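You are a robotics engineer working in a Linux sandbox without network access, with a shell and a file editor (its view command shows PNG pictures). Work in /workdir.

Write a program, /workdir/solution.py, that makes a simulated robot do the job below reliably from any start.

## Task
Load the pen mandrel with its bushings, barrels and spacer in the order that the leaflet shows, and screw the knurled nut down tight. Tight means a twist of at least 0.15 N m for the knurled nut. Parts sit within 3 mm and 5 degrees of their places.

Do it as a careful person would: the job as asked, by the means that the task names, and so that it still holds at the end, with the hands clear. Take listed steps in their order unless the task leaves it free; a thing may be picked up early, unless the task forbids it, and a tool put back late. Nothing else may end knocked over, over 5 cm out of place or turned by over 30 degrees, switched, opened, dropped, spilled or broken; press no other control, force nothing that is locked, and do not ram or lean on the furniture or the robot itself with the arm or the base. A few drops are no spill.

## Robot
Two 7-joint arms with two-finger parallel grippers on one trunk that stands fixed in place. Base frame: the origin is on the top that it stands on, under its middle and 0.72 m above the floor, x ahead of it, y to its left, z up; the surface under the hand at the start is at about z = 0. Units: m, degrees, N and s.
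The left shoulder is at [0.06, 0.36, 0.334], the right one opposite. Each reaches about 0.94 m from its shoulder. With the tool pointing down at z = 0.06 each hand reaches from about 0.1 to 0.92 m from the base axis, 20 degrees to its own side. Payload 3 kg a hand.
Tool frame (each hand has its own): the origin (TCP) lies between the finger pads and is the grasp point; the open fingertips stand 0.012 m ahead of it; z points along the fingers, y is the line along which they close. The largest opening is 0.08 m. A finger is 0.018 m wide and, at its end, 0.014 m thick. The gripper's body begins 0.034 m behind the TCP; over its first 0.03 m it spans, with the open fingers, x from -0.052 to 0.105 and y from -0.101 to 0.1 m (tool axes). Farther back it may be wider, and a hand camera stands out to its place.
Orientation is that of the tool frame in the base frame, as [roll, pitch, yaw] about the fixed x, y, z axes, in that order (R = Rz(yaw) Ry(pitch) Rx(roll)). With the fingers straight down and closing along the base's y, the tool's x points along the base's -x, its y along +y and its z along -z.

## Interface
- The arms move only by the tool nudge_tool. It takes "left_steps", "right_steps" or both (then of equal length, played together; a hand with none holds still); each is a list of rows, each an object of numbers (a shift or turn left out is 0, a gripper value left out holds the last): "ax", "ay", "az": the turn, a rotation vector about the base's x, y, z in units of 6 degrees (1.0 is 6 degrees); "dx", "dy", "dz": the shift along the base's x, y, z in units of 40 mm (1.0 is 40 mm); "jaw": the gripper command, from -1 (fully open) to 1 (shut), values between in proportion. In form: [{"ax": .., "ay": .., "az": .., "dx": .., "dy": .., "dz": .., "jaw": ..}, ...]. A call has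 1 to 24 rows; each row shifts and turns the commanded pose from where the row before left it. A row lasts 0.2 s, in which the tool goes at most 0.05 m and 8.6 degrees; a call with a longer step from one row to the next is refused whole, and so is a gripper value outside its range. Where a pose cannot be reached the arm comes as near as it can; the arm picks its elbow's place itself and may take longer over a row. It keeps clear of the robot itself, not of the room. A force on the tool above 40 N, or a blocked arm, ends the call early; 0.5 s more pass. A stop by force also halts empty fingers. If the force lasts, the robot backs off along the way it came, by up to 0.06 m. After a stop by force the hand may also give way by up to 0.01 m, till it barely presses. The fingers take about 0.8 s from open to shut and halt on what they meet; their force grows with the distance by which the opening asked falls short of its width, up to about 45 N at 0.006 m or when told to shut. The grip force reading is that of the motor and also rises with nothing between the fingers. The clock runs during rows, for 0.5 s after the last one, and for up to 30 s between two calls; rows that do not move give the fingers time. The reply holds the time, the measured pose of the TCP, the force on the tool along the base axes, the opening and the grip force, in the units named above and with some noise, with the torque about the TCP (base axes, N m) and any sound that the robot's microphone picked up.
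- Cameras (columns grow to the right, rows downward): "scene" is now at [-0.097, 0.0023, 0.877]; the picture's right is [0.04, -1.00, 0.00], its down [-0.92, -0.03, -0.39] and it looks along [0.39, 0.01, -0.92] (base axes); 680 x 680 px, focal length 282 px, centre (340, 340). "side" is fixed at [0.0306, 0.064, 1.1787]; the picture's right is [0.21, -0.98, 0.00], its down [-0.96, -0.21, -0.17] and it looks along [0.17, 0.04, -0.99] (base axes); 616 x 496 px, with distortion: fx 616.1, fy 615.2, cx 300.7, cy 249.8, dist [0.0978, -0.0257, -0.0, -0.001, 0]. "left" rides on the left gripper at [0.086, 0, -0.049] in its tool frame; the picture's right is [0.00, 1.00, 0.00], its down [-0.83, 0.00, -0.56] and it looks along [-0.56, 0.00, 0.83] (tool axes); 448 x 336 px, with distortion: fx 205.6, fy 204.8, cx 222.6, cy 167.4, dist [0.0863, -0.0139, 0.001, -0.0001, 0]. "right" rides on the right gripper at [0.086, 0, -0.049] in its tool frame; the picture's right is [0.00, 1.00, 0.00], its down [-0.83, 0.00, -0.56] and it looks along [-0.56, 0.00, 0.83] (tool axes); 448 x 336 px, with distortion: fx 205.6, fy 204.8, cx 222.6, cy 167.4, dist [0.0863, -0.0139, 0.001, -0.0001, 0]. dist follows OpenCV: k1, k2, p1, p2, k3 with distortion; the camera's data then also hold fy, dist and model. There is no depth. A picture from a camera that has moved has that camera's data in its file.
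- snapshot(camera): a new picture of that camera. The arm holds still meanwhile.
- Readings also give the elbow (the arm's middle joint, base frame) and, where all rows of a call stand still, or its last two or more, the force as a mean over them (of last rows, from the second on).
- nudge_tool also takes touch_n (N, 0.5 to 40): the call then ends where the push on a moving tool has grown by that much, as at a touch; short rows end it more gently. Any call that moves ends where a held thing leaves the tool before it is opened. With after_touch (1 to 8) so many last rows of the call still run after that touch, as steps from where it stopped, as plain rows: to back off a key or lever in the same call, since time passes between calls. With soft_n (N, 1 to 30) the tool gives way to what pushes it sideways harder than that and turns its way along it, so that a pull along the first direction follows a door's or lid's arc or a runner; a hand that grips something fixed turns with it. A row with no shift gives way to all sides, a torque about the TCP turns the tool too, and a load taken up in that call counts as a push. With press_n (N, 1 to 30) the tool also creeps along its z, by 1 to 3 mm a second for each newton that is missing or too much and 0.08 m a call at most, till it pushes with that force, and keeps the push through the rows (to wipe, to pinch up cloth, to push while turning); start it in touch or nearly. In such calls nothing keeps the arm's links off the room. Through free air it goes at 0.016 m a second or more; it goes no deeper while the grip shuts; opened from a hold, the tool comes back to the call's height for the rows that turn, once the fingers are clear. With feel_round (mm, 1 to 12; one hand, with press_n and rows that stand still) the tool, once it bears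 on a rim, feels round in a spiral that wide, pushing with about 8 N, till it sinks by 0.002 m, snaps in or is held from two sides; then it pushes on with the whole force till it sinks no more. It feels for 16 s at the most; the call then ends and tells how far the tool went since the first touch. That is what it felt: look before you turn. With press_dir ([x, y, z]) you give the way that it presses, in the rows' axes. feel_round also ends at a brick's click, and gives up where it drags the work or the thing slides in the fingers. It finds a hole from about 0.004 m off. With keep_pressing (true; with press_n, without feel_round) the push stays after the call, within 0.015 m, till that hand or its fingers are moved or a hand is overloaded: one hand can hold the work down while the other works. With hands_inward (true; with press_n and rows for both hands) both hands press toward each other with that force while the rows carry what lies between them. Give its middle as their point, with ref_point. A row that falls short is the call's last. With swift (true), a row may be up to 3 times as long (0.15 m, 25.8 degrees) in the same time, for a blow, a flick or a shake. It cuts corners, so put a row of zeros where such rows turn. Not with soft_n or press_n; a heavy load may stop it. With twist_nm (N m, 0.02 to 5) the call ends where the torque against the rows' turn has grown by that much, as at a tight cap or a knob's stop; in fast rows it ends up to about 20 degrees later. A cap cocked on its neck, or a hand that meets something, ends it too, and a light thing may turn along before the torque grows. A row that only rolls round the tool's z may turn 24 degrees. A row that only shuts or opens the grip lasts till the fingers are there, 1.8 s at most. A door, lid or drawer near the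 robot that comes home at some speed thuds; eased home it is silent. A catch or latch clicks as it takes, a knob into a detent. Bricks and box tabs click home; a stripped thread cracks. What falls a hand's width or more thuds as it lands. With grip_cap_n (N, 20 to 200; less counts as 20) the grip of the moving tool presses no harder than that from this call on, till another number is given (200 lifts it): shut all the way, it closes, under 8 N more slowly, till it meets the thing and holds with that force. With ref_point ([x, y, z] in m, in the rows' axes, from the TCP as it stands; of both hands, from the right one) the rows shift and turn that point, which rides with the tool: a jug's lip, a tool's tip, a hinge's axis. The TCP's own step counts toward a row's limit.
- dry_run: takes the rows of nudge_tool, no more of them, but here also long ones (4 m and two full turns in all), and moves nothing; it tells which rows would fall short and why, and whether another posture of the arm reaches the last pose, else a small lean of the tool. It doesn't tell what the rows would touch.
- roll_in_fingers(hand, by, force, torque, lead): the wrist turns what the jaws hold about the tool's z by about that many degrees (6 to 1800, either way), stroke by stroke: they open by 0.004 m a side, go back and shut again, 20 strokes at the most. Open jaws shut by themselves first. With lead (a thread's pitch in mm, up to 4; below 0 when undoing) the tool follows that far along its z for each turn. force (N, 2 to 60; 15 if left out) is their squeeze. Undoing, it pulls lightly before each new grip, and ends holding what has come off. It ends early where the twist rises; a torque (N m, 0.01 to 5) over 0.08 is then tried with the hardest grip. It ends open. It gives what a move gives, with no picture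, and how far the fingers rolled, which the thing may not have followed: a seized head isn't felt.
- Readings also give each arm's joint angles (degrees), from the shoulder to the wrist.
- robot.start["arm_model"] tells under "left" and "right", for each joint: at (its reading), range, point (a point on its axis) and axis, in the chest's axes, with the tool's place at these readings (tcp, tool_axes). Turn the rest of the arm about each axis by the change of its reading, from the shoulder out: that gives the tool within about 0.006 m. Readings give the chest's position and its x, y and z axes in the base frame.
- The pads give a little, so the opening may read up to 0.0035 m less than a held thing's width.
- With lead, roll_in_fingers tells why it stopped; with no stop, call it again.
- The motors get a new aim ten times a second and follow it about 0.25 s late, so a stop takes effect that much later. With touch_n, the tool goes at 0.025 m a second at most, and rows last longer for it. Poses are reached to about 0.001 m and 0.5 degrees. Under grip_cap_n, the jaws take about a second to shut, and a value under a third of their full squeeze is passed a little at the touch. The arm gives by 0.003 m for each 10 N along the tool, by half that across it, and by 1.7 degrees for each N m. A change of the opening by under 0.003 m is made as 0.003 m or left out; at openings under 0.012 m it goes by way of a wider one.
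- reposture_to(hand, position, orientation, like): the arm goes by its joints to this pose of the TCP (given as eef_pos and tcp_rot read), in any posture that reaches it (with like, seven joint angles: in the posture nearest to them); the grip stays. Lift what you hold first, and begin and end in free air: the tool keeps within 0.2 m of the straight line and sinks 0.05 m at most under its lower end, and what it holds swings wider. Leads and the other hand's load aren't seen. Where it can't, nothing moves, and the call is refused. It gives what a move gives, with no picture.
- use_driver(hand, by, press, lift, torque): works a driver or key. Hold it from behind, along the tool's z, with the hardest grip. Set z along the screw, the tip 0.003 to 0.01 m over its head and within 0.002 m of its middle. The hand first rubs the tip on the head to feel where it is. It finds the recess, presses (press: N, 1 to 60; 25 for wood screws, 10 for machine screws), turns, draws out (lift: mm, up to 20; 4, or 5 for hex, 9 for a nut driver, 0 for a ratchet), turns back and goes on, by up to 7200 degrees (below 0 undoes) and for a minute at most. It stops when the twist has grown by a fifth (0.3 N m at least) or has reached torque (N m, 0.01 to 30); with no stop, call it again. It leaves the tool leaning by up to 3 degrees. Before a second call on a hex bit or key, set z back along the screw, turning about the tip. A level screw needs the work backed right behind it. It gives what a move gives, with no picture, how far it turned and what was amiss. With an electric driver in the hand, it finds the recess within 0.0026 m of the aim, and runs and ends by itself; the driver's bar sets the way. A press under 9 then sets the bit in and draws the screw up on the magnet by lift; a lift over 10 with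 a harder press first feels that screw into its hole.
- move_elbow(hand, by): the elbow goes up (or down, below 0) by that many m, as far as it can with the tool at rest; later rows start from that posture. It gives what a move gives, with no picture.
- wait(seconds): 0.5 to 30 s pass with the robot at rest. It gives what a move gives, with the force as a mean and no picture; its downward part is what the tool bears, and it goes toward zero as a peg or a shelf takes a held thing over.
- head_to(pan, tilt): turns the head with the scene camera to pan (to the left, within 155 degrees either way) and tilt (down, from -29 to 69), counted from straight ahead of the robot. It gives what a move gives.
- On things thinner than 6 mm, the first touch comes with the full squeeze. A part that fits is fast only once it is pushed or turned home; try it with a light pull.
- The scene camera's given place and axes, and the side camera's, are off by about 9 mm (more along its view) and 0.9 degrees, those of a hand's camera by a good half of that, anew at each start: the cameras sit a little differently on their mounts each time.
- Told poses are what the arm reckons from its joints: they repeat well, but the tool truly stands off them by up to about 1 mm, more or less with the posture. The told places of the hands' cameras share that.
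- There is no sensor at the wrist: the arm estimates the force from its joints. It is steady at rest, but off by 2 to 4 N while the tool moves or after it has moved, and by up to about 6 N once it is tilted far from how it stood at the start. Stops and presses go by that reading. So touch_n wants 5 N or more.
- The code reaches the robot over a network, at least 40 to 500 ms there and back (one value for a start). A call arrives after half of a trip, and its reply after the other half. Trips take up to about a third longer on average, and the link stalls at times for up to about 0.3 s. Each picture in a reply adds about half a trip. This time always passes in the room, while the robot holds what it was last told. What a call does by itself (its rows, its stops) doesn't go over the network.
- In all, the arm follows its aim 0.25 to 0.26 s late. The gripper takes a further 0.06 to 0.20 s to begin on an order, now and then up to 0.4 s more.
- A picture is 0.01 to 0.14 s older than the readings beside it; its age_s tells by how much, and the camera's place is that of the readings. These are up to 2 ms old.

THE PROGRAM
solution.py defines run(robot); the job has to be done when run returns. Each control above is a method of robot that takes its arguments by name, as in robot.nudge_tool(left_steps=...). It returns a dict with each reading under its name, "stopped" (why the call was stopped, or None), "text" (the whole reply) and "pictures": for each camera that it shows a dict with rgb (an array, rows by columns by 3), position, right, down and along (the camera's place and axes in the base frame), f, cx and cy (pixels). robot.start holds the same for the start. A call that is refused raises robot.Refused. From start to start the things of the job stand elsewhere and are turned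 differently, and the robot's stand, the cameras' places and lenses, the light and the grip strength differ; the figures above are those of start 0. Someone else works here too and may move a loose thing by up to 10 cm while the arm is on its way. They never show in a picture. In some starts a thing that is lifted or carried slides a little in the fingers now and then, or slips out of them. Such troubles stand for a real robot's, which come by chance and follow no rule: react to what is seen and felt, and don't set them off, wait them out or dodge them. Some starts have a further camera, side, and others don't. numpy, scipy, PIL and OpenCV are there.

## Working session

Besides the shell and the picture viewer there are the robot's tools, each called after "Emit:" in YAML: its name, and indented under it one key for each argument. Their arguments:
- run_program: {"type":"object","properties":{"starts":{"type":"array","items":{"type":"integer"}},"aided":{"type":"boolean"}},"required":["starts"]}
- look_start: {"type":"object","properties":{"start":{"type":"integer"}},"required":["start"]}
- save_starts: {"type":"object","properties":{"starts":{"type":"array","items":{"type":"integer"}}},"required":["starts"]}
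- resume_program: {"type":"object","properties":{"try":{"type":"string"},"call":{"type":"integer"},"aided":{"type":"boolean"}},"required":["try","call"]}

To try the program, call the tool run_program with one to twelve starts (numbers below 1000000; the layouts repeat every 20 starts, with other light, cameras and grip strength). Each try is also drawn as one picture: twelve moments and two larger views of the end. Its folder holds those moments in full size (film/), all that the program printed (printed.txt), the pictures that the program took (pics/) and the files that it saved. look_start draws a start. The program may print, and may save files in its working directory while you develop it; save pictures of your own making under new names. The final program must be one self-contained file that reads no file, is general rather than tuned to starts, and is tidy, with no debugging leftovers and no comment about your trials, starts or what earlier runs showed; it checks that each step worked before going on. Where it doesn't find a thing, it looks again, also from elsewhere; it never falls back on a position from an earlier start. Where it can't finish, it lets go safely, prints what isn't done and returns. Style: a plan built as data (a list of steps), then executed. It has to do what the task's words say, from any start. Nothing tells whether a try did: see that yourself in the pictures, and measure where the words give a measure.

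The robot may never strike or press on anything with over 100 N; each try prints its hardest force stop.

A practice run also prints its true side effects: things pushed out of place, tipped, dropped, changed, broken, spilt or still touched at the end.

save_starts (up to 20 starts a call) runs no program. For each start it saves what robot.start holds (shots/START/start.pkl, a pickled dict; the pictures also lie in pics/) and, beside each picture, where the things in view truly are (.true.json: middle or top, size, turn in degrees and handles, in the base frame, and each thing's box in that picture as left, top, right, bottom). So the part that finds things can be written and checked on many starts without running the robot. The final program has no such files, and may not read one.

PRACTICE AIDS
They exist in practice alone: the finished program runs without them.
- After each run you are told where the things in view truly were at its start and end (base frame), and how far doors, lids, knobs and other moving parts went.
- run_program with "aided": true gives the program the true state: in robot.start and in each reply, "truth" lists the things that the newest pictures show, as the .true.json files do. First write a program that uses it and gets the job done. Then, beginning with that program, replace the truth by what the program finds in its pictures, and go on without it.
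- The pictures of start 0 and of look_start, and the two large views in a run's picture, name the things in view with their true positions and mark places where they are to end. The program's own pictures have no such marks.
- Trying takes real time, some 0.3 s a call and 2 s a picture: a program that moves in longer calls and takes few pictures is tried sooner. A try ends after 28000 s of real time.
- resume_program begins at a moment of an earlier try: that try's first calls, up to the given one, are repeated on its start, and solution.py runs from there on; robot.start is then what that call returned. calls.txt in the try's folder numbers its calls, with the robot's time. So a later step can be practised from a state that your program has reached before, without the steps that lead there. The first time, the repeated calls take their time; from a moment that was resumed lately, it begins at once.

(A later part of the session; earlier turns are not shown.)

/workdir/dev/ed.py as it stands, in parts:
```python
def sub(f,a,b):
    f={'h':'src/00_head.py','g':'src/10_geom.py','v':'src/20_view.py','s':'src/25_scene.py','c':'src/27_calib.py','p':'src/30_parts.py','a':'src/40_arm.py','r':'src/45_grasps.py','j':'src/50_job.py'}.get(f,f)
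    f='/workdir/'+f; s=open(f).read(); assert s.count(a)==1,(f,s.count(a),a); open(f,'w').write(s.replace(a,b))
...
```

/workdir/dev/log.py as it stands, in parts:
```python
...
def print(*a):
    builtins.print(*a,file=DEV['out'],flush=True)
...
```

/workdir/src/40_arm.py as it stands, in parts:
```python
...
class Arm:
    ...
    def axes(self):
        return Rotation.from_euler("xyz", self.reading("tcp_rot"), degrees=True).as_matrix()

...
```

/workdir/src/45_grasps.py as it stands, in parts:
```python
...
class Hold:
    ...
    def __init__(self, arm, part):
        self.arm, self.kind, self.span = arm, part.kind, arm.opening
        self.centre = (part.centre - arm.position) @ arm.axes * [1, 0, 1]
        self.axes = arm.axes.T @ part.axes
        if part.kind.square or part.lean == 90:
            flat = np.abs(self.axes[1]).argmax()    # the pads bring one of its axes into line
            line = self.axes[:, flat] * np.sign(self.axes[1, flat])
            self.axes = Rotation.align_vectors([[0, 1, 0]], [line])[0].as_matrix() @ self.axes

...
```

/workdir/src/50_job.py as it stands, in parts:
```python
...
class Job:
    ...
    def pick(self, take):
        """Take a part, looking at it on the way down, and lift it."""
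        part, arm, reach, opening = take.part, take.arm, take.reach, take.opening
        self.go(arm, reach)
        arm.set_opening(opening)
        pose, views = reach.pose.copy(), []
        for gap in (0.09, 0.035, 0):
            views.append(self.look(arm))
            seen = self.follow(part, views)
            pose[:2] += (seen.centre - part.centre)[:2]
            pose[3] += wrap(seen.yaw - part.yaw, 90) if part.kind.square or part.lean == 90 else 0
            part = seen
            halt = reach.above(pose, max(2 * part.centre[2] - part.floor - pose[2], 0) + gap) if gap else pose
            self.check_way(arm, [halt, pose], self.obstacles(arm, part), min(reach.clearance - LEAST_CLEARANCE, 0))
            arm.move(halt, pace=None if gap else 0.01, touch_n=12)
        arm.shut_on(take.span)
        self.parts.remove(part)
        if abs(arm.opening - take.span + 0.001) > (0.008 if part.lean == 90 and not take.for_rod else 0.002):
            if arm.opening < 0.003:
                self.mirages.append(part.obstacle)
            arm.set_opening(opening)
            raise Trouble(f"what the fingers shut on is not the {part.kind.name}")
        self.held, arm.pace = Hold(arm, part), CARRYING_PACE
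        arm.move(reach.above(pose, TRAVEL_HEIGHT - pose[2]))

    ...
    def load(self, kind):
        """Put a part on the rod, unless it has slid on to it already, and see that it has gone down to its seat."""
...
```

Emit:
run_program:
  starts: [212,217,203,205,211,219,222,135]
  aided: true

```text
start 212: the program ran to its end; ended at 913 s after 408 calls; force stops 0; side effects: none; picture: runs/057_start212/film.png
truly, at the start (base frame, m): steel bushing middle [0.358, 0.12, 0.007], turned 126.0 degrees; long walnut barrel middle [0.202, 0.05, 0.027], turned 44.0 degrees; brass bushing middle [0.341, 0.176, 0.006], turned 178.0 degrees; short maple barrel middle [0.128, 0.122, 0.021], turned 106.0 degrees; steel bushing middle [0.347, 0.089, 0.007], turned 178.0 degrees; mandrel spacer middle [0.148, 0.209, 0.006], turned -29.0 degrees; knurled nut middle [0.427, 0.185, 0.007], turned 142.0 degrees; cedar turning square middle [0.655, 0.01, 0.62], turned -88.0 degrees; ash turning square middle [0.655, -0.07, 0.62], turned -85.0 degrees; oak turning square middle [0.655, 0.1, 0.62], turned -91.0 degrees; cherry turning square middle [0.655, 0.18, 0.62], turned -94.0 degrees; pen mandrel leaflet middle [0.593, 0.26, 0.133], turned -98.0 degrees
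truly, at the end (base frame, m): steel bushing middle [0.25, 0.15, 0.161], turned 171.0 degrees; long walnut barrel middle [0.25, 0.15, 0.075], turned 90.0 degrees; brass bushing middle [0.25, 0.15, 0.107], turned 159.0 degrees; short maple barrel middle [0.25, 0.15, 0.133], turned 89.0 degrees; steel bushing middle [0.25, 0.15, 0.041], turned 125.0 degrees; mandrel spacer middle [0.25, 0.15, 0.174], turned -75.0 degrees; knurled nut middle [0.25, 0.15, 0.187], turned -13.0 degrees; pen mandrel leaflet middle [0.593, 0.26, 0.133], turned -98.0 degrees
The mandrel is loaded and the nut is tight.

start 217: the program ran to its end; ended at 1017 s after 485 calls; force stops 0; side effects: none; picture: runs/057_start217/film.png
truly, at the start (base frame, m): steel bushing middle [0.181, 0.18, 0.007], turned 63.0 degrees; long walnut barrel middle [0.329, 0.189, 0.027], turned 33.0 degrees; brass bushing middle [0.359, 0.32, 0.006], turned 59.0 degrees; short maple barrel middle [0.275, 0.293, 0.021], turned 31.0 degrees; steel bushing middle [0.152, 0.014, 0.007], turned -136.0 degrees; mandrel spacer middle [0.303, -0.036, 0.006], turned -17.0 degrees; knurled nut middle [0.192, -0.098, 0.007], turned 90.0 degrees; pen mandrel leaflet middle [0.6, 0.035, 0.133], turned -96.0 degrees
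truly, at the end (base frame, m): steel bushing middle [0.25, 0.15, 0.161], turned -49.0 degrees; long walnut barrel middle [0.25, 0.15, 0.075], turned -90.0 degrees; brass bushing middle [0.25, 0.15, 0.107], turned 161.0 degrees; short maple barrel middle [0.25, 0.15, 0.133], turned -1.0 degrees; steel bushing middle [0.25, 0.15, 0.041], turned 112.0 degrees; mandrel spacer middle [0.25, 0.15, 0.174], turned 7.0 degrees; knurled nut middle [0.25, 0.15, 0.187], turned -87.0 degrees
The mandrel is loaded and the nut is tight.

start 203: the program ran to its end; ended at 1123 s after 497 calls; force stops 0; side effects: none; picture: runs/057_start203/film.png
truly, at the start (base frame, m): steel bushing middle [0.223, 0.164, 0.007], turned -77.0 degrees; long walnut barrel middle [0.12, -0.224, 0.027], turned 32.0 degrees; brass bushing middle [0.301, 0.042, 0.006], turned 175.0 degrees; short maple barrel middle [0.15, 0.26, 0.021], turned 148.0 degrees; steel bushing middle [0.279, -0.192, 0.007], turned -22.0 degrees; mandrel spacer middle [0.465, -0.129, 0.006], turned -173.0 degrees; knurled nut middle [0.111, -0.066, 0.007], turned -10.0 degrees; cedar turning square middle [0.605, -0.14, 0.62], turned -88.0 degrees; ash turning square middle [0.605, -0.22, 0.62], turned -85.0 degrees; oak turning square middle [0.605, -0.05, 0.62], turned -91.0 degrees; cherry turning square middle [0.605, 0.03, 0.62], turned -94.0 degrees; pen mandrel leaflet middle [0.533, 0.129, 0.133], turned -79.0 degrees
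truly, at the end (base frame, m): steel bushing middle [0.2, 0.0, 0.041], turned -101.0 degrees; long walnut barrel middle [0.2, 0.0, 0.074], turned 1.0 degrees; brass bushing middle [0.2, 0.0, 0.107], turned -145.0 degrees; short maple barrel middle [0.2, 0.0, 0.133], turned 92.0 degrees; steel bushing middle [0.2, 0.0, 0.161], turned -141.0 degrees; mandrel spacer middle [0.2, 0.0, 0.174], turned -94.0 degrees; knurled nut middle [0.2, 0.0, 0.187], turned -145.0 degrees; ash turning square middle [0.605, -0.22, 0.62], turned -85.0 degrees
The mandrel is loaded and the nut is tight.

start 205: the program ran to its end; ended at 1050 s after 474 calls; force stops 0; side effects: none; picture: runs/057_start205/film.png
truly, at the start (base frame, m): steel bushing middle [0.129, 0.038, 0.007], turned 110.0 degrees; long walnut barrel middle [0.071, -0.074, 0.027], turned -78.0 degrees; brass bushing middle [0.167, 0.192, 0.006], turned 44.0 degrees; short maple barrel middle [0.128, 0.266, 0.021], turned -136.0 degrees; steel bushing middle [0.212, -0.09, 0.007], turned -24.0 degrees; mandrel spacer middle [0.141, -0.132, 0.006], turned 166.0 degrees; knurled nut middle [0.136, -0.034, 0.007], turned 163.0 degrees; pen mandrel leaflet middle [0.53, 0.228, 0.133], turned -84.0 degrees; cherry turning square middle [0.605, 0.13, 0.62], turned -94.0 degrees; ash turning square middle [0.605, -0.12, 0.62], turned -85.0 degrees; oak turning square middle [0.605, 0.05, 0.62], turned -91.0 degrees; cedar turning square middle [0.605, -0.04, 0.62], turned -88.0 degrees
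truly, at the end (base frame, m): steel bushing middle [0.2, 0.1, 0.161], turned 6.0 degrees; long walnut barrel middle [0.2, 0.1, 0.075], turned -90.0 degrees; brass bushing middle [0.2, 0.1, 0.107], turned -22.0 degrees; short maple barrel middle [0.2, 0.1, 0.133], turned -91.0 degrees; steel bushing middle [0.2, 0.1, 0.041], turned -113.0 degrees; mandrel spacer middle [0.2, 0.1, 0.174], turned 165.0 degrees; knurled nut middle [0.2, 0.1, 0.187], turned -108.0 degrees; pen mandrel leaflet middle [0.53, 0.228, 0.133], turned -84.0 degrees
The mandrel is loaded and the nut is tight.

start 211: the program ran to its end; ended at 1808 s after 651 calls; force stops 0; side effects: none; picture: runs/057_start211/film.png
truly, at the start (base frame, m): steel bushing middle [0.301, 0.292, 0.007], turned 67.0 degrees; long walnut barrel middle [0.096, -0.125, 0.027], turned -138.0 degrees; brass bushing middle [0.279, 0.34, 0.006], turned 151.0 degrees; short maple barrel middle [0.309, 0.381, 0.021], turned 2.0 degrees; steel bushing middle [0.277, 0.238, 0.007], turned 148.0 degrees; mandrel spacer middle [0.421, -0.038, 0.006], turned 81.0 degrees; knurled nut middle [0.123, 0.058, 0.007], turned 110.0 degrees; cedar turning square middle [0.655, 0.01, 0.62], turned -88.0 degrees; oak turning square middle [0.655, 0.1, 0.62], turned -91.0 degrees; ash turning square middle [0.655, -0.07, 0.62], turned -85.0 degrees; cherry turning square middle [0.655, 0.18, 0.62], turned -94.0 degrees; pen mandrel leaflet middle [0.56, 0.173, 0.133], turned -90.0 degrees
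truly, at the end (base frame, m): steel bushing middle [0.25, 0.15, 0.041], turned 119.0 degrees; long walnut barrel middle [0.25, 0.15, 0.074], turned 2.0 degrees; brass bushing middle [0.25, 0.15, 0.107], turned 104.0 degrees; short maple barrel middle [0.25, 0.15, 0.133], turned 1.0 degrees; steel bushing middle [0.25, 0.15, 0.161], turned 98.0 degrees; mandrel spacer middle [0.25, 0.15, 0.174], turned 68.0 degrees; knurled nut middle [0.25, 0.15, 0.187], turned -88.0 degrees
The mandrel is loaded and the nut is tight.

start 219: the program ran to its end; ended at 919 s after 404 calls; force stops 0; side effects: none; picture: runs/057_start219/film.png
truly, at the start (base frame, m): steel bushing middle [0.233, 0.046, 0.007], turned -92.0 degrees; long walnut barrel middle [0.21, -0.152, 0.027], turned -97.0 degrees; brass bushing middle [0.347, 0.062, 0.006], turned -143.0 degrees; short maple barrel middle [0.148, 0.065, 0.021], turned 5.0 degrees; steel bushing middle [0.18, 0.228, 0.007], turned -47.0 degrees; mandrel spacer middle [0.251, -0.116, 0.006], turned 19.0 degrees; knurled nut middle [0.209, -0.068, 0.007], turned 48.0 degrees; ash turning square middle [0.655, -0.07, 0.62], turned -85.0 degrees; cedar turning square middle [0.655, 0.01, 0.62], turned -88.0 degrees; oak turning square middle [0.655, 0.1, 0.62], turned -91.0 degrees; cherry turning square middle [0.655, 0.18, 0.62], turned -94.0 degrees; pen mandrel leaflet middle [0.584, 0.141, 0.133], turned -92.0 degrees
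truly, at the end (base frame, m): steel bushing middle [0.25, 0.15, 0.041], turned -129.0 degrees; long walnut barrel middle [0.25, 0.15, 0.074], turned -179.0 degrees; brass bushing middle [0.25, 0.15, 0.107], turned -164.0 degrees; short maple barrel middle [0.25, 0.15, 0.133], turned -89.0 degrees; steel bushing middle [0.25, 0.15, 0.161], turned -143.0 degrees; mandrel spacer middle [0.25, 0.15, 0.174], turned -26.0 degrees; knurled nut middle [0.25, 0.15, 0.187], turned -171.0 degrees
The mandrel is loaded and the nut is tight.

start 222: the program ran to its end; ended at 924 s after 435 calls; force stops 0; side effects: none; picture: runs/057_start222/film.png
truly, at the start (base frame, m): steel bushing middle [0.319, 0.095, 0.007], turned -22.0 degrees; long walnut barrel middle [0.142, -0.105, 0.027], turned -12.0 degrees; brass bushing middle [0.349, 0.156, 0.006], turned -41.0 degrees; short maple barrel middle [0.2, 0.159, 0.021], turned -95.0 degrees; steel bushing middle [0.405, 0.046, 0.007], turned 46.0 degrees; mandrel spacer middle [0.261, -0.019, 0.006], turned 126.0 degrees; knurled nut middle [0.195, 0.065, 0.007], turned -87.0 degrees; ash turning square middle [0.655, -0.07, 0.62], turned -85.0 degrees; oak turning square middle [0.655, 0.1, 0.62], turned -91.0 degrees; cherry turning square middle [0.655, 0.18, 0.62], turned -94.0 degrees; pen mandrel leaflet middle [0.568, 0.081, 0.133], turned -86.0 degrees
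truly, at the end (base frame, m): steel bushing middle [0.25, 0.15, 0.161], turned 143.0 degrees; long walnut barrel middle [0.25, 0.15, 0.075], turned 1.0 degrees; brass bushing middle [0.25, 0.15, 0.107], turned -60.0 degrees; short maple barrel middle [0.25, 0.15, 0.133], turned 0.0 degrees; steel bushing middle [0.25, 0.15, 0.041], turned 95.0 degrees; mandrel spacer middle [0.25, 0.15, 0.174], turned 142.0 degrees; knurled nut middle [0.25, 0.15, 0.187], turned 85.0 degrees
The mandrel is loaded and the nut is tight.

start 135: the program ran to its end; ended at 1329 s after 551 calls; force stops 0; side effects: none; picture: runs/057_start135/film.png
truly, at the start (base frame, m): steel bushing middle [0.238, -0.156, 0.007], turned -74.0 degrees; long walnut barrel middle [0.232, -0.212, 0.027], turned 143.0 degrees; brass bushing middle [0.264, 0.018, 0.006], turned -20.0 degrees; short maple barrel middle [0.196, 0.113, 0.021], turned -102.0 degrees; steel bushing middle [0.17, 0.063, 0.007], turned -162.0 degrees; mandrel spacer middle [0.293, -0.167, 0.006], turned 166.0 degrees; knurled nut middle [0.325, -0.302, 0.007], turned -72.0 degrees; pen mandrel leaflet middle [0.548, -0.023, 0.133], turned -89.0 degrees
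truly, at the end (base frame, m): steel bushing middle [0.2, -0.05, 0.161], turned -71.0 degrees; long walnut barrel middle [0.2, -0.05, 0.075], turned -179.0 degrees; brass bushing middle [0.2, -0.05, 0.107], turned 67.0 degrees; short maple barrel middle [0.2, -0.05, 0.133], turned -90.0 degrees; steel bushing middle [0.2, -0.05, 0.041], turned -98.0 degrees; mandrel spacer middle [0.2, -0.05, 0.174], turned 126.0 degrees; knurled nut middle [0.2, -0.05, 0.187], turned -37.0 degrees; ash turning square middle [0.605, -0.27, 0.62], turned -85.0 degrees
The mandrel is loaded and the nut is tight.
```

```bash
cd /workdir; for s in 212 217 203 205 211 219 222 135; do echo "== $s"; grep -h "Could not\|BUG\|withstands" runs/057_start$s/log.txt | cut -c1-150 | uniq -c; done; diff -r src dev/src_052 | head -70
```

```text
== 212
      1 Could not load the steel bushing: the steel bushing is not as it was last seen.
      1 The nut is down on the spacer and withstands a twist of 0.28 N m.
== 217
      1 Could not load the short maple barrel: the short maple barrel is not as it was last seen.
      3 Could not start the nut on the thread: the right hand did not get where it was sent: it fell short.
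      1 The nut is down on the spacer and withstands a twist of 0.16 N m.
== 203
      1 Could not load the steel bushing: the right hand did not get where it was sent: stopped in row 9 (right hand): the held thing left the tool; the comma
      1 Could not load the brass bushing: the brass bushing is not as it was last seen.
      1 Could not load the steel bushing: the right hand did not get where it was sent: stopped in row 8 (right hand): the held thing left the tool; the comma
      1 Could not load the spacer: the right hand did not get where it was sent: stopped in row 8 (right hand): the held thing left the tool; the commanded po
      1 The nut is down on the spacer and withstands a twist of 0.20 N m.
== 205
      1 Could not make room round the rod: the steel bushing is not as it was last seen.
      1 Could not load the short maple barrel: the left hand did not get where it was sent: it fell short.
      1 The nut is down on the spacer and withstands a twist of 0.20 N m.
== 211
      1 Could not load the long walnut barrel: the right hand's way is not free.
      3 Could not load the long walnut barrel: what the fingers shut on is not the long walnut barrel.
      2 Could not load the spacer: the right hand did not get where it was sent: stopped in row 3 (right hand): the held thing left the tool; the commanded po
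      1 Could not start the nut on the thread: the right hand did not get where it was sent: stopped in row 4 (right hand): the held thing left the tool; the 
      1 Could not start the nut on the thread: the right hand did not get where it was sent: stopped in row 7 (right hand): the held thing left the tool; the 
      1 The nut is down on the spacer and withstands a twist of 0.20 N m.
== 219
      1 The nut is down on the spacer and withstands a twist of 0.27 N m.
== 222
      1 Could not load the steel bushing: the right hand did not get where it was sent: stopped in row 6 (right hand): the held thing left the tool; the comma
      1 The nut is down on the spacer and withstands a twist of 0.18 N m.
== 135
      1 Could not load the steel bushing: the left hand did not get where it was sent: stopped in row 8 (left hand): the held thing left the tool; the command
      1 Could not start the nut on the thread: the left hand did not get where it was sent: stopped in row 6 (left hand): the held thing left the tool; the co
      2 Could not start the nut on the thread: the left hand did not get where it was sent: stopped in row 4 (left hand): the held thing left the tool; the co
      1 Could not start the nut on the thread: the left hand did not get where it was sent: stopped in row 5 (left hand): the held thing left the tool; the co
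      1 Could not start the nut on the thread: the left hand did not get where it was sent: stopped in row 4 (left hand): the held thing left the tool; the co
      1 The nut is down on the spacer and withstands a twist of 0.27 N m.
diff -r src/40_arm.py dev/src_052/40_arm.py
7,8c7
< EMPTY_PACE, CARRYING_PACE = 0.04, 0.022                 # metres a row
< JAW_STEPS = 0.0004 + 0.0032 * np.arange(3, -2, -1)      # the jaws make no step under 0.003 m
---
> EMPTY_PACE, CARRYING_PACE = 0.04, 0.022     # metres a row
164,168c163,166
<     def set_opening(self, *openings):
<         """Drive the jaws to these openings, one after the other."""
<         rows = [{"jaw": float(1 - opening / 0.04)} for opening in openings]
<         for attempt in (rows, rows[-1:], rows[-1:]):
<             if not self.link.call("nudge_tool", **{f"{self.side}_steps": attempt})["stopped"]:
---
>     def set_opening(self, opening):
>         rows = [{"jaw": float(1 - opening / 0.04)}]
>         for _ in range(3):
>             if not self.link.call("nudge_tool", **{f"{self.side}_steps": rows})["stopped"]:
171,174d168
< 
<     def shut_on(self, width):
<         """Shut the jaws on a thing of this width in short steps, so that they meet it gently."""
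<         self.set_opening(*(width + JAW_STEPS), 0)
diff -r src/45_grasps.py dev/src_052/45_grasps.py
67,68c67
<     steady = np.abs(skew) < (20 if lying else 1)        # a standing barrel shifts as the pads turn it
<     for_rod = useful & steady & (np.abs(upright - put) < 1) & (np.abs(put) < 55) & (np.abs(aside) < 0.7)
---
>     for_rod = useful & (np.abs(upright - put) < 1) & (np.abs(skew) < 20) & (np.abs(put) < 55) & (np.abs(aside) < 0.7)
diff -r src/50_job.py dev/src_052/50_job.py
84,85c84
<             alike = (failed_arm is arm) & (np.abs(poses - pose) < [0.02, 0.02, 0.02, np.inf, 15]).all(1)
<             merits = merits - alike * np.where(np.abs(poses[:, 3] - pose[3]) < 25, 12, 3)
---
>             merits = merits - 12 * (failed_arm is arm) * (np.abs(poses - pose) < [0.02, 0.02, 0.02, 25, 15]).all(1)
295c294
<         arm.shut_on(take.span)
---
>         arm.set_opening(0)
498c497
<         arm.shut_on(kind.width)
---
>         arm.set_opening(0)
564c563
<             arm.shut_on(NUT.width)
---
>             arm.set_opening(0)
```

```bash
cd /workdir; python dev/sum.py 057_start211 | cut -c1-170 | head -70
```

```text
100    WAY [[  0.0938  -0.1225   0.088  124.768   10.    ]
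100  [  0.0959  -0.1256   0.045  124.768   10.    ]] [ -5.  -5.  -5.  -5.  -5.  -5.  -5.  -5.  -6.  -6.  -6.  -6.  -7.  -7.  -7.  -8.  -8.  -9.  -9. -10. -10. -11. -11. -
100 Could not load the long walnut barrel: the right hand's way is not free.
119 Could not load the long walnut barrel: what the fingers shut on is not the long walnut barrel.
136 Could not load the long walnut barrel: what the fingers shut on is not the long walnut barrel.
149 Could not load the long walnut barrel: what the fingers shut on is not the long walnut barrel.
171    SLID [-2.2402  0.0084  0.5972]
206 left square_up 81 ([0.25, 0.15, 0.091, -87.926, 80.0], gap 11 merit -25) 0.2s
206 right square_up 81 ([0.25, 0.15, 0.091, -87.926, 80.0], gap 13 merit -19) 0.3s
257 HELD [0.313, 0.302, 0.242] 1.0 0 off model mm [-1.8 -0.1  1.1]
  263 nudg r thread_on touch_n=10 [249.7, 150.3, 221.1] [-179.7, 20.1, -87.7] w 0.0211 t 792.6 row 6 TOUCH; the commanded pose now lies on the row's line, as far along as
263 HELD [0.25, 0.152, 0.209] 2.0 0 off model mm [-1.8 -0.3  0.3]
  266 nudg r thread_on touch_n=10 [249.8, 151.1, 221.1] [-179.8, 20.1, -87.7] w 0.0211 t 798.2 row 6 TOUCH; the commanded pose now lies on the row's line, as far along as
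266 HELD [0.25, 0.153, 0.209] 2.0 0 off model mm [-1.9 -0.2  0.4]
  270 nudg r thread_on touch_n=10 [249.1, 151.2, 221.1] [-179.7, 20.1, -87.7] w 0.0211 t 806.1 row 5 TOUCH; the commanded pose now lies on the row's line, as far along as
270 HELD [0.249, 0.153, 0.209] 2.0 0 off model mm [-1.9  0.1  0.4]
286 left square_up 81 ([0.25, 0.15, 0.144, 2.074, 65.0], gap 10 merit -23) 0.4s
286 right square_up 81 ([0.25, 0.15, 0.144, 2.074, 60.0], gap 10 merit -17) 0.7s
  327 nudg r go [379.1, -5.0, 255.3] [-180.0, 10.0, -148.7] w 0.0 t 956.0 heard: thud | row 3 SLIP
334    outline 0.02
  358 nudg r pick [278.1, -151.5, 78.2] [179.8, -10.0, -130.1] w 0.0 t 1013.9 row 3 SLIP
399    POSTURE [  34.   -6.    8.  136.   15.   66. -146.] [  40.   -6.    2.  136.   15.   66. -146.]
  400 nudg r put_down [338.4, -44.9, 177.7] [-179.9, 20.2, 0.1] w 0.0 t 1112.8 heard: thud | row 4 SLIP
  442 nudg r put_down [340.5, -37.0, 117.8] [179.9, 30.3, 15.1] w 0.0 t 1271.5 heard: thud | row 7 SLIP
460 PARTS ['knurled [454, -8, 7] lean 180 s 0.99 OFF 7'] missing []
464 PARTS ['knurled [454, -7, 7] lean 180 s 0.91 OFF 7'] missing []
466 PARTS ['knurled [454, -7, 7] lean 180 s 0.91 OFF 7'] missing []
468 PARTS ['knurled [454, -7, 7] lean 180 s 0.91 OFF 7'] missing []
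478 HELD [0.306, -0.043, 0.055] 110.0 21 off model mm [ 1.9 -1.  -7.9]
640    nut height 0.178
642 The nut is down on the spacer and withstands a twist of 0.20 N m.
651 The mandrel is loaded and the nut is tight.
651 real s 1743
```

```bash
cd /workdir; F=1 python dev/sum.py 057_start211 92 176 f | grep -v "best_take\|choose_spot\|withdraw" | cut -c1-190 | head -100
```

```text
   92 nudg r is_on_rod [221.7, 74.5, 109.9] [179.9, 0.1, -110.2] F [2.2, -0.7, 0.3] Tz 0.14 w 0.0799 t 226.8
92    outline 0.32
   94 nudg r is_on_rod [221.5, 74.4, 255.2] [-180.0, 0.1, -110.2] F [1.5, 2.1, -0.9] Tz 0.07 w 0.0799 t 229.2
94 STEP load the long walnut barrel
   95 nudg r go [86.0, -110.7, 254.7] [180.0, -10.0, -55.2] F [1.6, -0.2, -1.5] Tz 0.12 w 0.0799 t 260.6
   96 repo r go [85.8, -110.7, 255.0] [-180.0, -9.8, -55.3] F [1.7, -1.5, -0.1] Tz 0.0 w 0.0799 t 262.3
   97 repo r go [85.5, -110.4, 254.7] [180.0, -9.7, -55.4] F [1.4, -1.0, -1.2] Tz 0.0 w 0.0799 t 264.0
   98 nudg r pick [85.5, -110.7, 254.7] [179.7, -10.1, -55.4] F [1.1, -0.9, -0.4] Tz 0.07 w 0.0398 t 265.5
  100 nudg r pick touch_n=12 [91.1, -118.1, 142.6] [-179.8, -10.0, -57.2] F [1.5, -0.2, 0.6] Tz -0.01 w 0.0398 t 274.7
100    WAY [[  0.0938  -0.1225   0.088  124.768   10.    ]
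100  [  0.0959  -0.1256   0.045  124.768   10.    ]] [ -5.  -5.  -5.  -5.  -5.  -5.  -5.  -5.  -6.  -6.  -6.  -6.  -7.  -7.  -7.  -8.  -8.  -9.  -9. -10. -10. -11. -11. -12. -12. -13. -14. -
100 Could not load the long walnut barrel: the right hand's way is not free.
  102 wait r recover [91.1, -118.1, 142.6] [-179.8, -10.0, -57.2] F [1.5, -0.2, 0.6] Tz -0.02 w 0.0398 t 279.9
  103 nudg r rise [85.7, -132.2, 255.0] [-179.8, -10.0, -57.2] F [0.5, -0.7, -0.7] Tz -0.12 w 0.0398 t 281.8
  108 nudg l go [380.1, 45.8, 296.2] [180.0, 20.2, 53.9] F [-1.5, -1.2, 0.7] Tz 0.2 w 0.0799 t 326.5
  109 nudg l go [208.4, -169.7, 255.0] [179.8, 29.8, -21.5] F [1.3, 1.5, -1.1] Tz 0.14 w 0.0799 t 329.9
  110 repo l go [209.1, -169.7, 254.4] [-179.7, 29.9, -21.1] F [-0.5, 0.5, -1.4] Tz -0.17 w 0.0799 t 331.4
  111 nudg l pick [208.9, -169.7, 254.5] [-179.7, 29.9, -21.1] F [-0.5, 0.6, -1.4] Tz -0.16 w 0.0401 t 332.9
  113 nudg l pick touch_n=12 [149.1, -146.2, 143.1] [-179.7, 29.9, -21.1] F [1.2, -0.7, -0.6] Tz 0.15 w 0.0401 t 340.3
  115 nudg l pick touch_n=12 [118.6, -134.1, 87.7] [179.9, 30.0, -23.4] F [2.2, 0.2, -0.7] Tz 0.28 w 0.0401 t 345.5
  117 nudg l pick touch_n=12 [95.8, -125.3, 45.8] [179.9, 29.9, -23.4] F [0.0, -1.4, 0.7] Tz 0.22 w 0.0401 t 350.9
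  118 nudg l pick [95.8, -125.3, 44.7] [179.9, 30.0, -23.4] F [0.1, 0.2, 1.4] Tz 0.33 w 0.0275 t 353.3
  119 nudg l pick [95.8, -125.3, 44.7] [179.9, 30.0, -23.4] F [0.2, 0.2, 1.3] Tz 0.33 w 0.0394 t 354.7
119 Could not load the long walnut barrel: what the fingers shut on is not the long walnut barrel.
  120 wait r recover [379.8, -499.8, 379.8] [179.8, 0.2, 156.0] F [1.1, 0.6, -0.7] Tz -0.03 w 0.0398 t 357.5
  121 nudg l rise [207.6, -173.5, 255.3] [179.9, 29.9, -23.4] F [0.3, 0.3, -1.2] Tz 0.0 w 0.0394 t 360.1
  126 nudg r go [171.2, -109.5, 255.0] [-179.9, -39.9, -168.0] F [1.0, -2.5, 1.8] Tz -0.11 w 0.0398 t 402.9
  127 repo r go [171.4, -109.7, 254.9] [180.0, -39.9, -168.0] F [2.4, -2.4, 3.1] Tz -0.19 w 0.0398 t 404.4
  128 nudg r pick [171.3, -109.6, 255.1] [180.0, -39.9, -168.0] F [2.5, -2.3, 3.0] Tz -0.18 w 0.0398 t 405.4
  130 nudg r pick touch_n=12 [130.5, -117.5, 143.5] [-179.8, -39.8, -171.1] F [1.8, -0.6, 1.6] Tz -0.11 w 0.0398 t 412.6
  132 nudg r pick touch_n=12 [111.5, -121.7, 87.7] [-179.7, -40.1, -169.0] F [0.2, -1.5, 2.2] Tz 0.0 w 0.0398 t 418.0
  134 nudg r pick touch_n=12 [95.8, -125.3, 45.1] [-179.7, -40.1, -169.0] F [-0.4, -0.7, 3.0] Tz 0.02 w 0.0398 t 423.1
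  135 nudg r pick [95.9, -125.3, 45.1] [-179.7, -40.1, -169.1] F [-0.5, -0.6, 3.1] Tz 0.01 w 0.0286 t 425.4
  136 nudg r pick [95.9, -125.3, 45.0] [-179.7, -40.1, -169.1] F [-0.4, -0.6, 2.9] Tz 0.02 w 0.0394 t 426.8
136 Could not load the long walnut barrel: what the fingers shut on is not the long walnut barrel.
  137 wait r recover [95.9, -125.3, 45.0] [-179.7, -40.1, -169.0] F [-0.4, -0.5, 2.9] Tz 0.02 w 0.0394 t 429.7
  138 nudg r rise [170.9, -111.1, 255.2] [-179.7, -40.0, -169.1] F [1.4, -1.8, 2.2] Tz -0.2 w 0.0394 t 432.1
  140 nudg r go [201.1, -95.1, 254.6] [179.9, -55.0, -163.7] F [-1.6, -0.2, 2.6] Tz -0.11 w 0.0394 t 458.5
  141 nudg r pick [201.0, -95.1, 254.6] [179.9, -54.9, -163.8] F [-1.6, -0.3, 2.6] Tz -0.13 w 0.0394 t 459.6
  143 nudg r pick touch_n=12 [145.1, -110.9, 142.7] [179.9, -55.0, -163.8] F [-0.1, -1.5, 3.6] Tz -0.19 w 0.0394 t 467.0
  145 nudg r pick touch_n=12 [117.4, -118.6, 87.8] [179.9, -55.0, -163.8] F [-0.2, -3.3, 3.5] Tz -0.27 w 0.0394 t 472.9
  147 nudg r pick touch_n=12 [96.5, -125.3, 44.7] [180.0, -55.2, -161.8] F [1.3, -1.1, 3.4] Tz -0.27 w 0.0394 t 479.0
  148 nudg r pick [96.6, -125.3, 44.7] [180.0, -55.2, -161.8] F [1.3, -1.1, 3.6] Tz -0.27 w 0.0272 t 481.4
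  149 nudg r pick [96.6, -125.3, 44.7] [180.0, -55.2, -161.8] F [1.4, -1.2, 3.4] Tz -0.29 w 0.0401 t 482.9
149 Could not load the long walnut barrel: what the fingers shut on is not the long walnut barrel.
  150 wait r recover [96.6, -125.3, 44.7] [180.0, -55.2, -161.8] F [1.4, -1.2, 3.4] Tz -0.28 w 0.0401 t 485.8
  151 nudg r rise [201.4, -91.6, 255.3] [180.0, -55.1, -161.9] F [-0.2, -2.4, 3.9] Tz -0.5 w 0.0401 t 488.2
  156 nudg l go [371.5, 84.5, 303.3] [-180.0, 9.1, 54.1] F [0.3, -1.0, -0.1] Tz 0.01 w 0.0394 t 526.4
  157 nudg l go [116.9, -101.3, 255.2] [-179.8, 14.9, -41.3] F [0.9, -0.9, 1.1] Tz -0.04 w 0.0394 t 530.2
  158 nudg l pick [117.2, -101.2, 255.3] [-179.9, 14.9, -41.2] F [0.8, -0.9, 1.1] Tz -0.04 w 0.0394 t 531.4
  160 nudg l pick touch_n=12 [106.6, -114.8, 143.2] [-179.9, 15.0, -39.1] F [0.5, -1.4, 0.3] Tz 0.06 w 0.0394 t 538.2
  162 nudg l pick touch_n=12 [100.6, -121.5, 87.7] [-179.9, 15.0, -39.2] F [1.7, -1.2, 0.3] Tz 0.18 w 0.0394 t 543.4
  164 nudg l pick touch_n=12 [96.5, -126.1, 44.6] [-179.9, 15.0, -39.2] F [0.1, -0.3, -0.5] Tz 0.22 w 0.0394 t 548.8
  165 nudg l pick [96.5, -126.1, 44.7] [-179.9, 15.0, -39.2] F [0.0, -0.3, -0.3] Tz 0.22 w 0.0211 t 551.1
  166 nudg l pick [118.0, -102.2, 254.5] [-179.9, 15.0, -39.2] F [0.7, -1.1, -0.4] Tz -0.05 w 0.0211 t 554.2
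  167 nudg l go [270.4, -26.3, 254.8] [179.9, 15.0, 112.8] F [-0.7, 0.0, -2.5] Tz 0.15 w 0.0211 t 562.5
  168 nudg l go [276.2, -21.3, 254.8] [179.9, 15.0, 119.7] F [-1.3, -0.7, -1.8] Tz 0.03 w 0.0211 t 563.8
  169 repo l go [276.1, -21.0, 254.5] [180.0, 15.0, 119.7] F [-1.0, -1.4, -1.0] Tz 0.21 w 0.0211 t 565.7
  170 nudg l put_down [285.1, -35.8, 124.3] [180.0, 15.0, 119.7] F [-0.4, -1.6, 2.2] Tz 0.22 w 0.0211 t 568.0
  171 nudg l put_down touch_n=12 [287.8, -40.8, 79.7] [-180.0, 15.0, 120.2] F [-1.4, -0.8, -0.1] Tz 0.18 w 0.0211 t 571.0
171 HELD [0.288, -0.041, 0.062] 30.0 0 off model mm [-0.6  0.1 -0.4]
171    SLID [-2.2402  0.0084  0.5972]
  173 nudg l put_down touch_n=8 [288.4, -43.4, 45.2] [-180.0, 14.9, 120.1] F [0.2, -0.1, 0.9] Tz 0.17 w 0.0211 t 574.2
  174 nudg l let_go [288.5, -43.4, 45.2] [-180.0, 14.9, 120.1] F [0.2, 0.0, 1.0] Tz 0.17 w 0.034 t 575.5
  175 nudg l put_down [284.9, -36.0, 104.9] [180.0, 14.9, 120.2] F [-0.1, -0.9, -1.5] Tz -0.14 w 0.034 t 577.4
```

```bash
cd /workdir; python dev/sum.py 053_start211 2>/dev/null | cut -c1-150 | head -8; cat runs/052_start211/printed.txt 2>/dev/null | cut -c1-150| head; ls runs | grep "start211\|start11$\|start31$\|start51$\|start71$\|start91$\|start111\|start131\|start311"
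```

```text
009_start11
037_start11
039_start51
040_start11
043_start111
047_start131
049_start211
050_start211
051_start211
051_start311
057_start211
```

```bash
cd /workdir; python - <<'E'
import pickle,glob,numpy as np,collections
R=[]
for f in glob.glob('runs/05[4-6]_start*/grips.pkl'): R+=pickle.load(open(f,'rb'))
D=collections.defaultdict(list)
for r in R: D[(r['style'],r.get('big',0))].append(r)
for k in sorted(D):
    w=np.array([r['w'] for r in D[k]]); f=[r['force'] for r in D[k] if r['force']]
    print(k,len(w),'jam',(w>.0225).sum(),'stops',f)
for t in (0,20,50,-30):
    print(t,[(int(abs(r['skew'])),int(r['w']*1e4)) for r in R if r.get('big')==22 and r['tilt']==t][:14])
E
for r in 049_start211 050_start211 051_start211 051_start311 047_start131; do echo $r; cat runs/$r/log.txt runs/$r/printed.txt 2>/dev/null | grep "Could not load the long" | cut -c1-110 | uniq -c; done; grep -n "nudg . pick" runs/051_start211/log.txt | sed -n 6,22p | cut -c1-150
```

```text
('cap', 0) 332 jam 0 stops []
('fine', 0) 548 jam 0 stops []
('fine', 12) 117 jam 0 stops []
('fine', 22) 110 jam 4 stops []
('fine6', 0) 262 jam 0 stops [40.0, 51.0]
('fine6', 12) 112 jam 0 stops [40.0]
('fine6', 22) 118 jam 2 stops []
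('near', 0) 353 jam 0 stops [40.0]
('rows6', 0) 232 jam 0 stops []
('rows6', 12) 126 jam 0 stops []
('rows6', 22) 119 jam 4 stops []
('shut', 0) 315 jam 0 stops [40.0, 40.0]
('staged', 0) 661 jam 0 stops [40.0, 40.0, 40.0, 40.0, 40.0, 40.0, 40.0, 40.0, 40.0]
0 [(24, 208), (20, 208), (20, 208), (22, 208), (21, 208), (20, 208), (22, 208), (22, 208), (21, 208), (22, 210), (23, 210), (22, 210), (22, 210), (22, 210)]
20 [(19, 208), (23, 208), (22, 208), (23, 211), (21, 208), (20, 208), (23, 208), (19, 208), (22, 208), (24, 210), (19, 210), (21, 210), (25, 210), (21, 210)]
50 [(23, 210), (23, 210), (23, 210), (20, 210), (21, 210), (20, 210), (22, 211), (22, 211), (21, 211), (22, 211), (20, 211), (20, 211), (23, 211), (25, 276)]
-30 [(20, 208), (22, 208), (25, 208), (22, 208), (20, 208), (25, 208), (24, 208), (23, 208), (19, 208), (18, 208), (21, 208), (20, 208), (21, 208), (20, 208)]
049_start211
      1 Could not load the long walnut barrel: the right hand did not get where it was sent: it fell short.
      1 Could not load the long walnut barrel: the right hand's way is not free.
050_start211
      1 Could not load the long walnut barrel: the right hand did not get where it was sent: it fell short.
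      1 Could not load the long walnut barrel: the right hand's way is not free.
      1 Could not load the long walnut barrel: the long walnut barrel is not in its seat.
      2 Could not load the long walnut barrel: the right hand did not get where it was sent: stopped in row 12 (right 
      1 Could not load the long walnut barrel: the right hand did not get where it was sent: stopped in row 4 (right h
051_start211
      1 Could not load the long walnut barrel: the right hand did not get where it was sent: it fell short.
      1 Could not load the long walnut barrel: the right hand's way is not free.
051_start311
      1 Could not load the long walnut barrel: the right hand did not get where it was sent: it fell short.
      1 Could not load the long walnut barrel: the right hand's way is not free.
047_start131
      1 Could not load the long walnut barrel: the right hand did not get where it was sent: it fell short.
      1 Could not load the long walnut barrel: the right hand's way is not free.
96:   79 nudg r pick [383.8, 261.7, 254.6] [-179.9, 20.1, -19.9] F [1.0, -1.0, -0.2] Tz 0.07 w 0.0122 t 196.0 
123:   99 nudg r pick [102.4, -112.5, 255.0] [179.8, 9.9, 57.9] F [3.1, 0.4, -1.3] Tz 0.01 w 0.0398 t 266.8 
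124:  101 nudg r pick touch_n=12 [97.6, -121.0, 143.1] [179.8, 9.9, 57.9] F [-0.4, -0.8, 0.1] Tz 0.01 w 0.0398 t 273.9 
125:  103 nudg r pick touch_n=12 [97.4, -120.8, 141.8] [179.8, 9.9, 57.9] F [-0.3, -0.6, 0.3] Tz -0.01 w 0.0398 t 277.0 
133:  110 nudg r pick [84.2, -111.4, 255.2] [179.9, -9.9, -47.9] F [2.2, -0.4, 0.0] Tz -0.06 w 0.0398 t 292.1 
134:  112 nudg r pick touch_n=12 [91.3, -119.3, 143.0] [-179.7, -9.9, -49.9] F [2.3, -1.7, 2.9] Tz 0.09 w 0.0398 t 301.3 
157:  128 nudg l pick [117.0, -100.7, 255.3] [-179.8, 15.0, -39.0] F [0.2, 0.9, -0.5] Tz 0.03 w 0.0401 t 373.6 
158:  130 nudg l pick touch_n=12 [105.6, -114.4, 143.1] [-179.8, 15.0, -39.0] F [-0.4, 1.0, 0.5] Tz 0.14 w 0.0401 t 380.4 
159:  132 nudg l pick touch_n=12 [100.3, -120.8, 88.0] [-179.8, 15.0, -39.0] F [-0.1, 0.1, 1.8] Tz 0.02 w 0.0401 t 385.8 
160:  134 nudg l pick touch_n=12 [95.8, -125.1, 44.8] [-179.8, 15.0, -39.1] F [-0.4, -1.3, -0.7] Tz 0.2 w 0.0401 t 390.9 
161:  135 nudg l pick [95.8, -125.1, 44.8] [-179.8, 15.0, -39.0] F [-0.4, -1.2, -0.7] Tz 0.21 w 0.0211 t 392.4 
162:  136 nudg l pick [117.5, -100.4, 255.4] [-179.8, 15.0, -39.1] F [-0.3, 1.1, -1.1] Tz -0.01 w 0.0211 t 395.5 
188:  156 nudg r pick [308.8, -43.7, 255.2] [-179.9, 0.1, -150.1] F [0.4, -0.7, -0.5] Tz 0.17 w 0.0398 t 441.2 
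189:  158 nudg r pick touch_n=12 [308.2, -43.9, 142.8] [-179.9, 0.1, -150.1] F [1.2, 0.6, 2.0] Tz 0.22 w 0.0398 t 448.3 
190:  160 nudg r pick touch_n=12 [308.1, -43.8, 87.6] [-179.9, 0.1, -150.1] F [-0.3, 1.7, 1.6] Tz 0.02 w 0.0398 t 453.5 
191:  162 nudg r pick touch_n=12 [308.2, -43.9, 45.0] [-179.9, -0.1, -151.7] F [0.3, 1.4, 0.0] Tz 0.07 w 0.0398 t 458.6 
192:  163 nudg r pick [308.2, -44.0, 45.1] [-179.9, -0.1, -152.2] F [0.0, 0.8, 0.4] Tz 0.08 w 0.0211 t 459.9 
```

```bash
cd /workdir/dev; python - <<'E'
from ed import *
sub('j','''        if abs(arm.opening - take.span + 0.001) > (0.008 if part.lean == 90 and not take.for_rod else 0.002):
''','''        may_be_askew = (part.kind.square or part.lean == 90) and not take.for_rod
        if abs(arm.opening - take.span + 0.001) > (0.009 if may_be_askew else 0.002):
''')
sub('r','''        if part.kind.square or part.lean == 90:
            flat = np.abs(self.axes[1]).argmax()    # the pads bring one of its axes into line
            line''','''        flat = np.abs(self.axes[1]).argmax()    # the pads bring this axis into line, unless they hold its corners
        by_corners = self.span > (self.kind.height if flat == 2 else self.kind.width) + 0.002
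        if (self.kind.square or part.lean == 90) and not by_corners:
            line''')
E
cd ..; dev/mk.sh dev/log.py; awk 'length>120' src/*.py; sed -n '/^class Hold/,/def lost/p' src/45_grasps.py
```

```text
class Hold:
    """A part as it sits in an arm's fingers: its centre and axes in the tool frame."""

    def __init__(self, arm, part):
        self.arm, self.kind, self.span = arm, part.kind, arm.opening
        self.centre = (part.centre - arm.position) @ arm.axes * [1, 0, 1]
        self.axes = arm.axes.T @ part.axes
        flat = np.abs(self.axes[1]).argmax()    # the pads bring this axis into line, unless they hold its corners
        by_corners = self.span > (self.kind.height if flat == 2 else self.kind.width) + 0.002
        if (self.kind.square or part.lean == 90) and not by_corners:
            line = self.axes[:, flat] * np.sign(self.axes[1, flat])
            self.axes = Rotation.align_vectors([[0, 1, 0]], [line])[0].as_matrix() @ self.axes

    @property
    def lost(self):
```

Emit:
run_program:
  starts: [211,311,131,205]
  aided: true

```text
start 211: the program ran to its end; ended at 1532 s after 590 calls; force stops 0; side effects: none; picture: runs/058_start211/film.png
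truly, at the start (base frame, m): steel bushing middle [0.301, 0.292, 0.007], turned 67.0 degrees; long walnut barrel middle [0.096, -0.125, 0.027], turned -138.0 degrees; brass bushing middle [0.279, 0.34, 0.006], turned 151.0 degrees; short maple barrel middle [0.309, 0.381, 0.021], turned 2.0 degrees; steel bushing middle [0.277, 0.238, 0.007], turned 148.0 degrees; mandrel spacer middle [0.421, -0.038, 0.006], turned 81.0 degrees; knurled nut middle [0.123, 0.058, 0.007], turned 110.0 degrees; cedar turning square middle [0.655, 0.01, 0.62], turned -88.0 degrees; oak turning square middle [0.655, 0.1, 0.62], turned -91.0 degrees; ash turning square middle [0.655, -0.07, 0.62], turned -85.0 degrees; cherry turning square middle [0.655, 0.18, 0.62], turned -94.0 degrees; pen mandrel leaflet middle [0.56, 0.173, 0.133], turned -90.0 degrees
truly, at the end (base frame, m): steel bushing middle [0.25, 0.15, 0.041], turned 120.0 degrees; long walnut barrel middle [0.25, 0.15, 0.074], turned -177.0 degrees; brass bushing middle [0.25, 0.15, 0.107], turned 95.0 degrees; short maple barrel middle [0.25, 0.15, 0.133], turned 1.0 degrees; steel bushing middle [0.25, 0.15, 0.161], turned 115.0 degrees; mandrel spacer middle [0.25, 0.15, 0.174], turned 138.0 degrees; knurled nut middle [0.25, 0.15, 0.187], turned -91.0 degrees
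The mandrel is loaded and the nut is tight.

start 311: the program ran to its end; ended at 1064 s after 472 calls; force stops 0; side effects: none; picture: runs/058_start311/film.png
truly, at the start (base frame, m): steel bushing middle [0.301, 0.292, 0.007], turned 67.0 degrees; long walnut barrel middle [0.096, -0.125, 0.027], turned -138.0 degrees; brass bushing middle [0.279, 0.34, 0.006], turned 151.0 degrees; short maple barrel middle [0.309, 0.381, 0.021], turned 2.0 degrees; steel bushing middle [0.277, 0.238, 0.007], turned 148.0 degrees; mandrel spacer middle [0.421, -0.038, 0.006], turned 81.0 degrees; knurled nut middle [0.123, 0.058, 0.007], turned 110.0 degrees; pen mandrel leaflet middle [0.56, 0.173, 0.133], turned -90.0 degrees
truly, at the end (base frame, m): steel bushing middle [0.25, 0.15, 0.041], turned -22.0 degrees; long walnut barrel middle [0.25, 0.15, 0.074], turned -88.0 degrees; brass bushing middle [0.25, 0.15, 0.107], turned 103.0 degrees; short maple barrel middle [0.25, 0.15, 0.133], turned 2.0 degrees; steel bushing middle [0.25, 0.15, 0.161], turned 96.0 degrees; mandrel spacer middle [0.25, 0.15, 0.174], turned 145.0 degrees; knurled nut middle [0.25, 0.15, 0.187], turned -74.0 degrees
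The mandrel is loaded and the nut is tight.

start 131: the program ran to its end; ended at 1113 s after 478 calls; force stops 0; side effects: none; picture: runs/058_start131/film.png
truly, at the start (base frame, m): steel bushing middle [0.301, 0.292, 0.007], turned 67.0 degrees; long walnut barrel middle [0.096, -0.125, 0.027], turned -138.0 degrees; brass bushing middle [0.279, 0.34, 0.006], turned 151.0 degrees; short maple barrel middle [0.309, 0.381, 0.021], turned 2.0 degrees; steel bushing middle [0.277, 0.238, 0.007], turned 148.0 degrees; mandrel spacer middle [0.421, -0.038, 0.006], turned 81.0 degrees; knurled nut middle [0.123, 0.058, 0.007], turned 110.0 degrees; cedar turning square middle [0.655, 0.01, 0.62], turned -88.0 degrees; cherry turning square middle [0.655, 0.18, 0.62], turned -94.0 degrees; ash turning square middle [0.655, -0.07, 0.62], turned -85.0 degrees; pen mandrel leaflet middle [0.56, 0.173, 0.133], turned -90.0 degrees
truly, at the end (base frame, m): steel bushing middle [0.25, 0.15, 0.041], turned 88.0 degrees; long walnut barrel middle [0.25, 0.15, 0.074], turned -88.0 degrees; brass bushing middle [0.25, 0.15, 0.107], turned 102.0 degrees; short maple barrel middle [0.25, 0.15, 0.133], turned 2.0 degrees; steel bushing middle [0.25, 0.15, 0.161], turned 96.0 degrees; mandrel spacer middle [0.25, 0.15, 0.174], turned 130.0 degrees; knurled nut middle [0.25, 0.15, 0.187], turned -96.0 degrees
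The mandrel is loaded and the nut is tight.

start 205: the program ran to its end; ended at 1009 s after 455 calls; force stops 0; side effects: none; picture: runs/058_start205/film.png
truly, at the start (base frame, m): steel bushing middle [0.129, 0.038, 0.007], turned 110.0 degrees; long walnut barrel middle [0.071, -0.074, 0.027], turned -78.0 degrees; brass bushing middle [0.167, 0.192, 0.006], turned 44.0 degrees; short maple barrel middle [0.128, 0.266, 0.021], turned -136.0 degrees; steel bushing middle [0.212, -0.09, 0.007], turned -24.0 degrees; mandrel spacer middle [0.141, -0.132, 0.006], turned 166.0 degrees; knurled nut middle [0.136, -0.034, 0.007], turned 163.0 degrees; pen mandrel leaflet middle [0.53, 0.228, 0.133], turned -84.0 degrees; cherry turning square middle [0.605, 0.13, 0.62], turned -94.0 degrees; ash turning square middle [0.605, -0.12, 0.62], turned -85.0 degrees; oak turning square middle [0.605, 0.05, 0.62], turned -91.0 degrees; cedar turning square middle [0.605, -0.04, 0.62], turned -88.0 degrees
truly, at the end (base frame, m): steel bushing middle [0.2, 0.1, 0.161], turned 35.0 degrees; long walnut barrel middle [0.2, 0.1, 0.075], turned -90.0 degrees; brass bushing middle [0.2, 0.1, 0.107], turned -25.0 degrees; short maple barrel middle [0.2, 0.1, 0.133], turned -91.0 degrees; steel bushing middle [0.2, 0.1, 0.041], turned 7.0 degrees; mandrel spacer middle [0.2, 0.1, 0.174], turned 165.0 degrees; knurled nut middle [0.2, 0.1, 0.187], turned -113.0 degrees; pen mandrel leaflet middle [0.53, 0.228, 0.133], turned -84.0 degrees
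The mandrel is loaded and the nut is tight.
```

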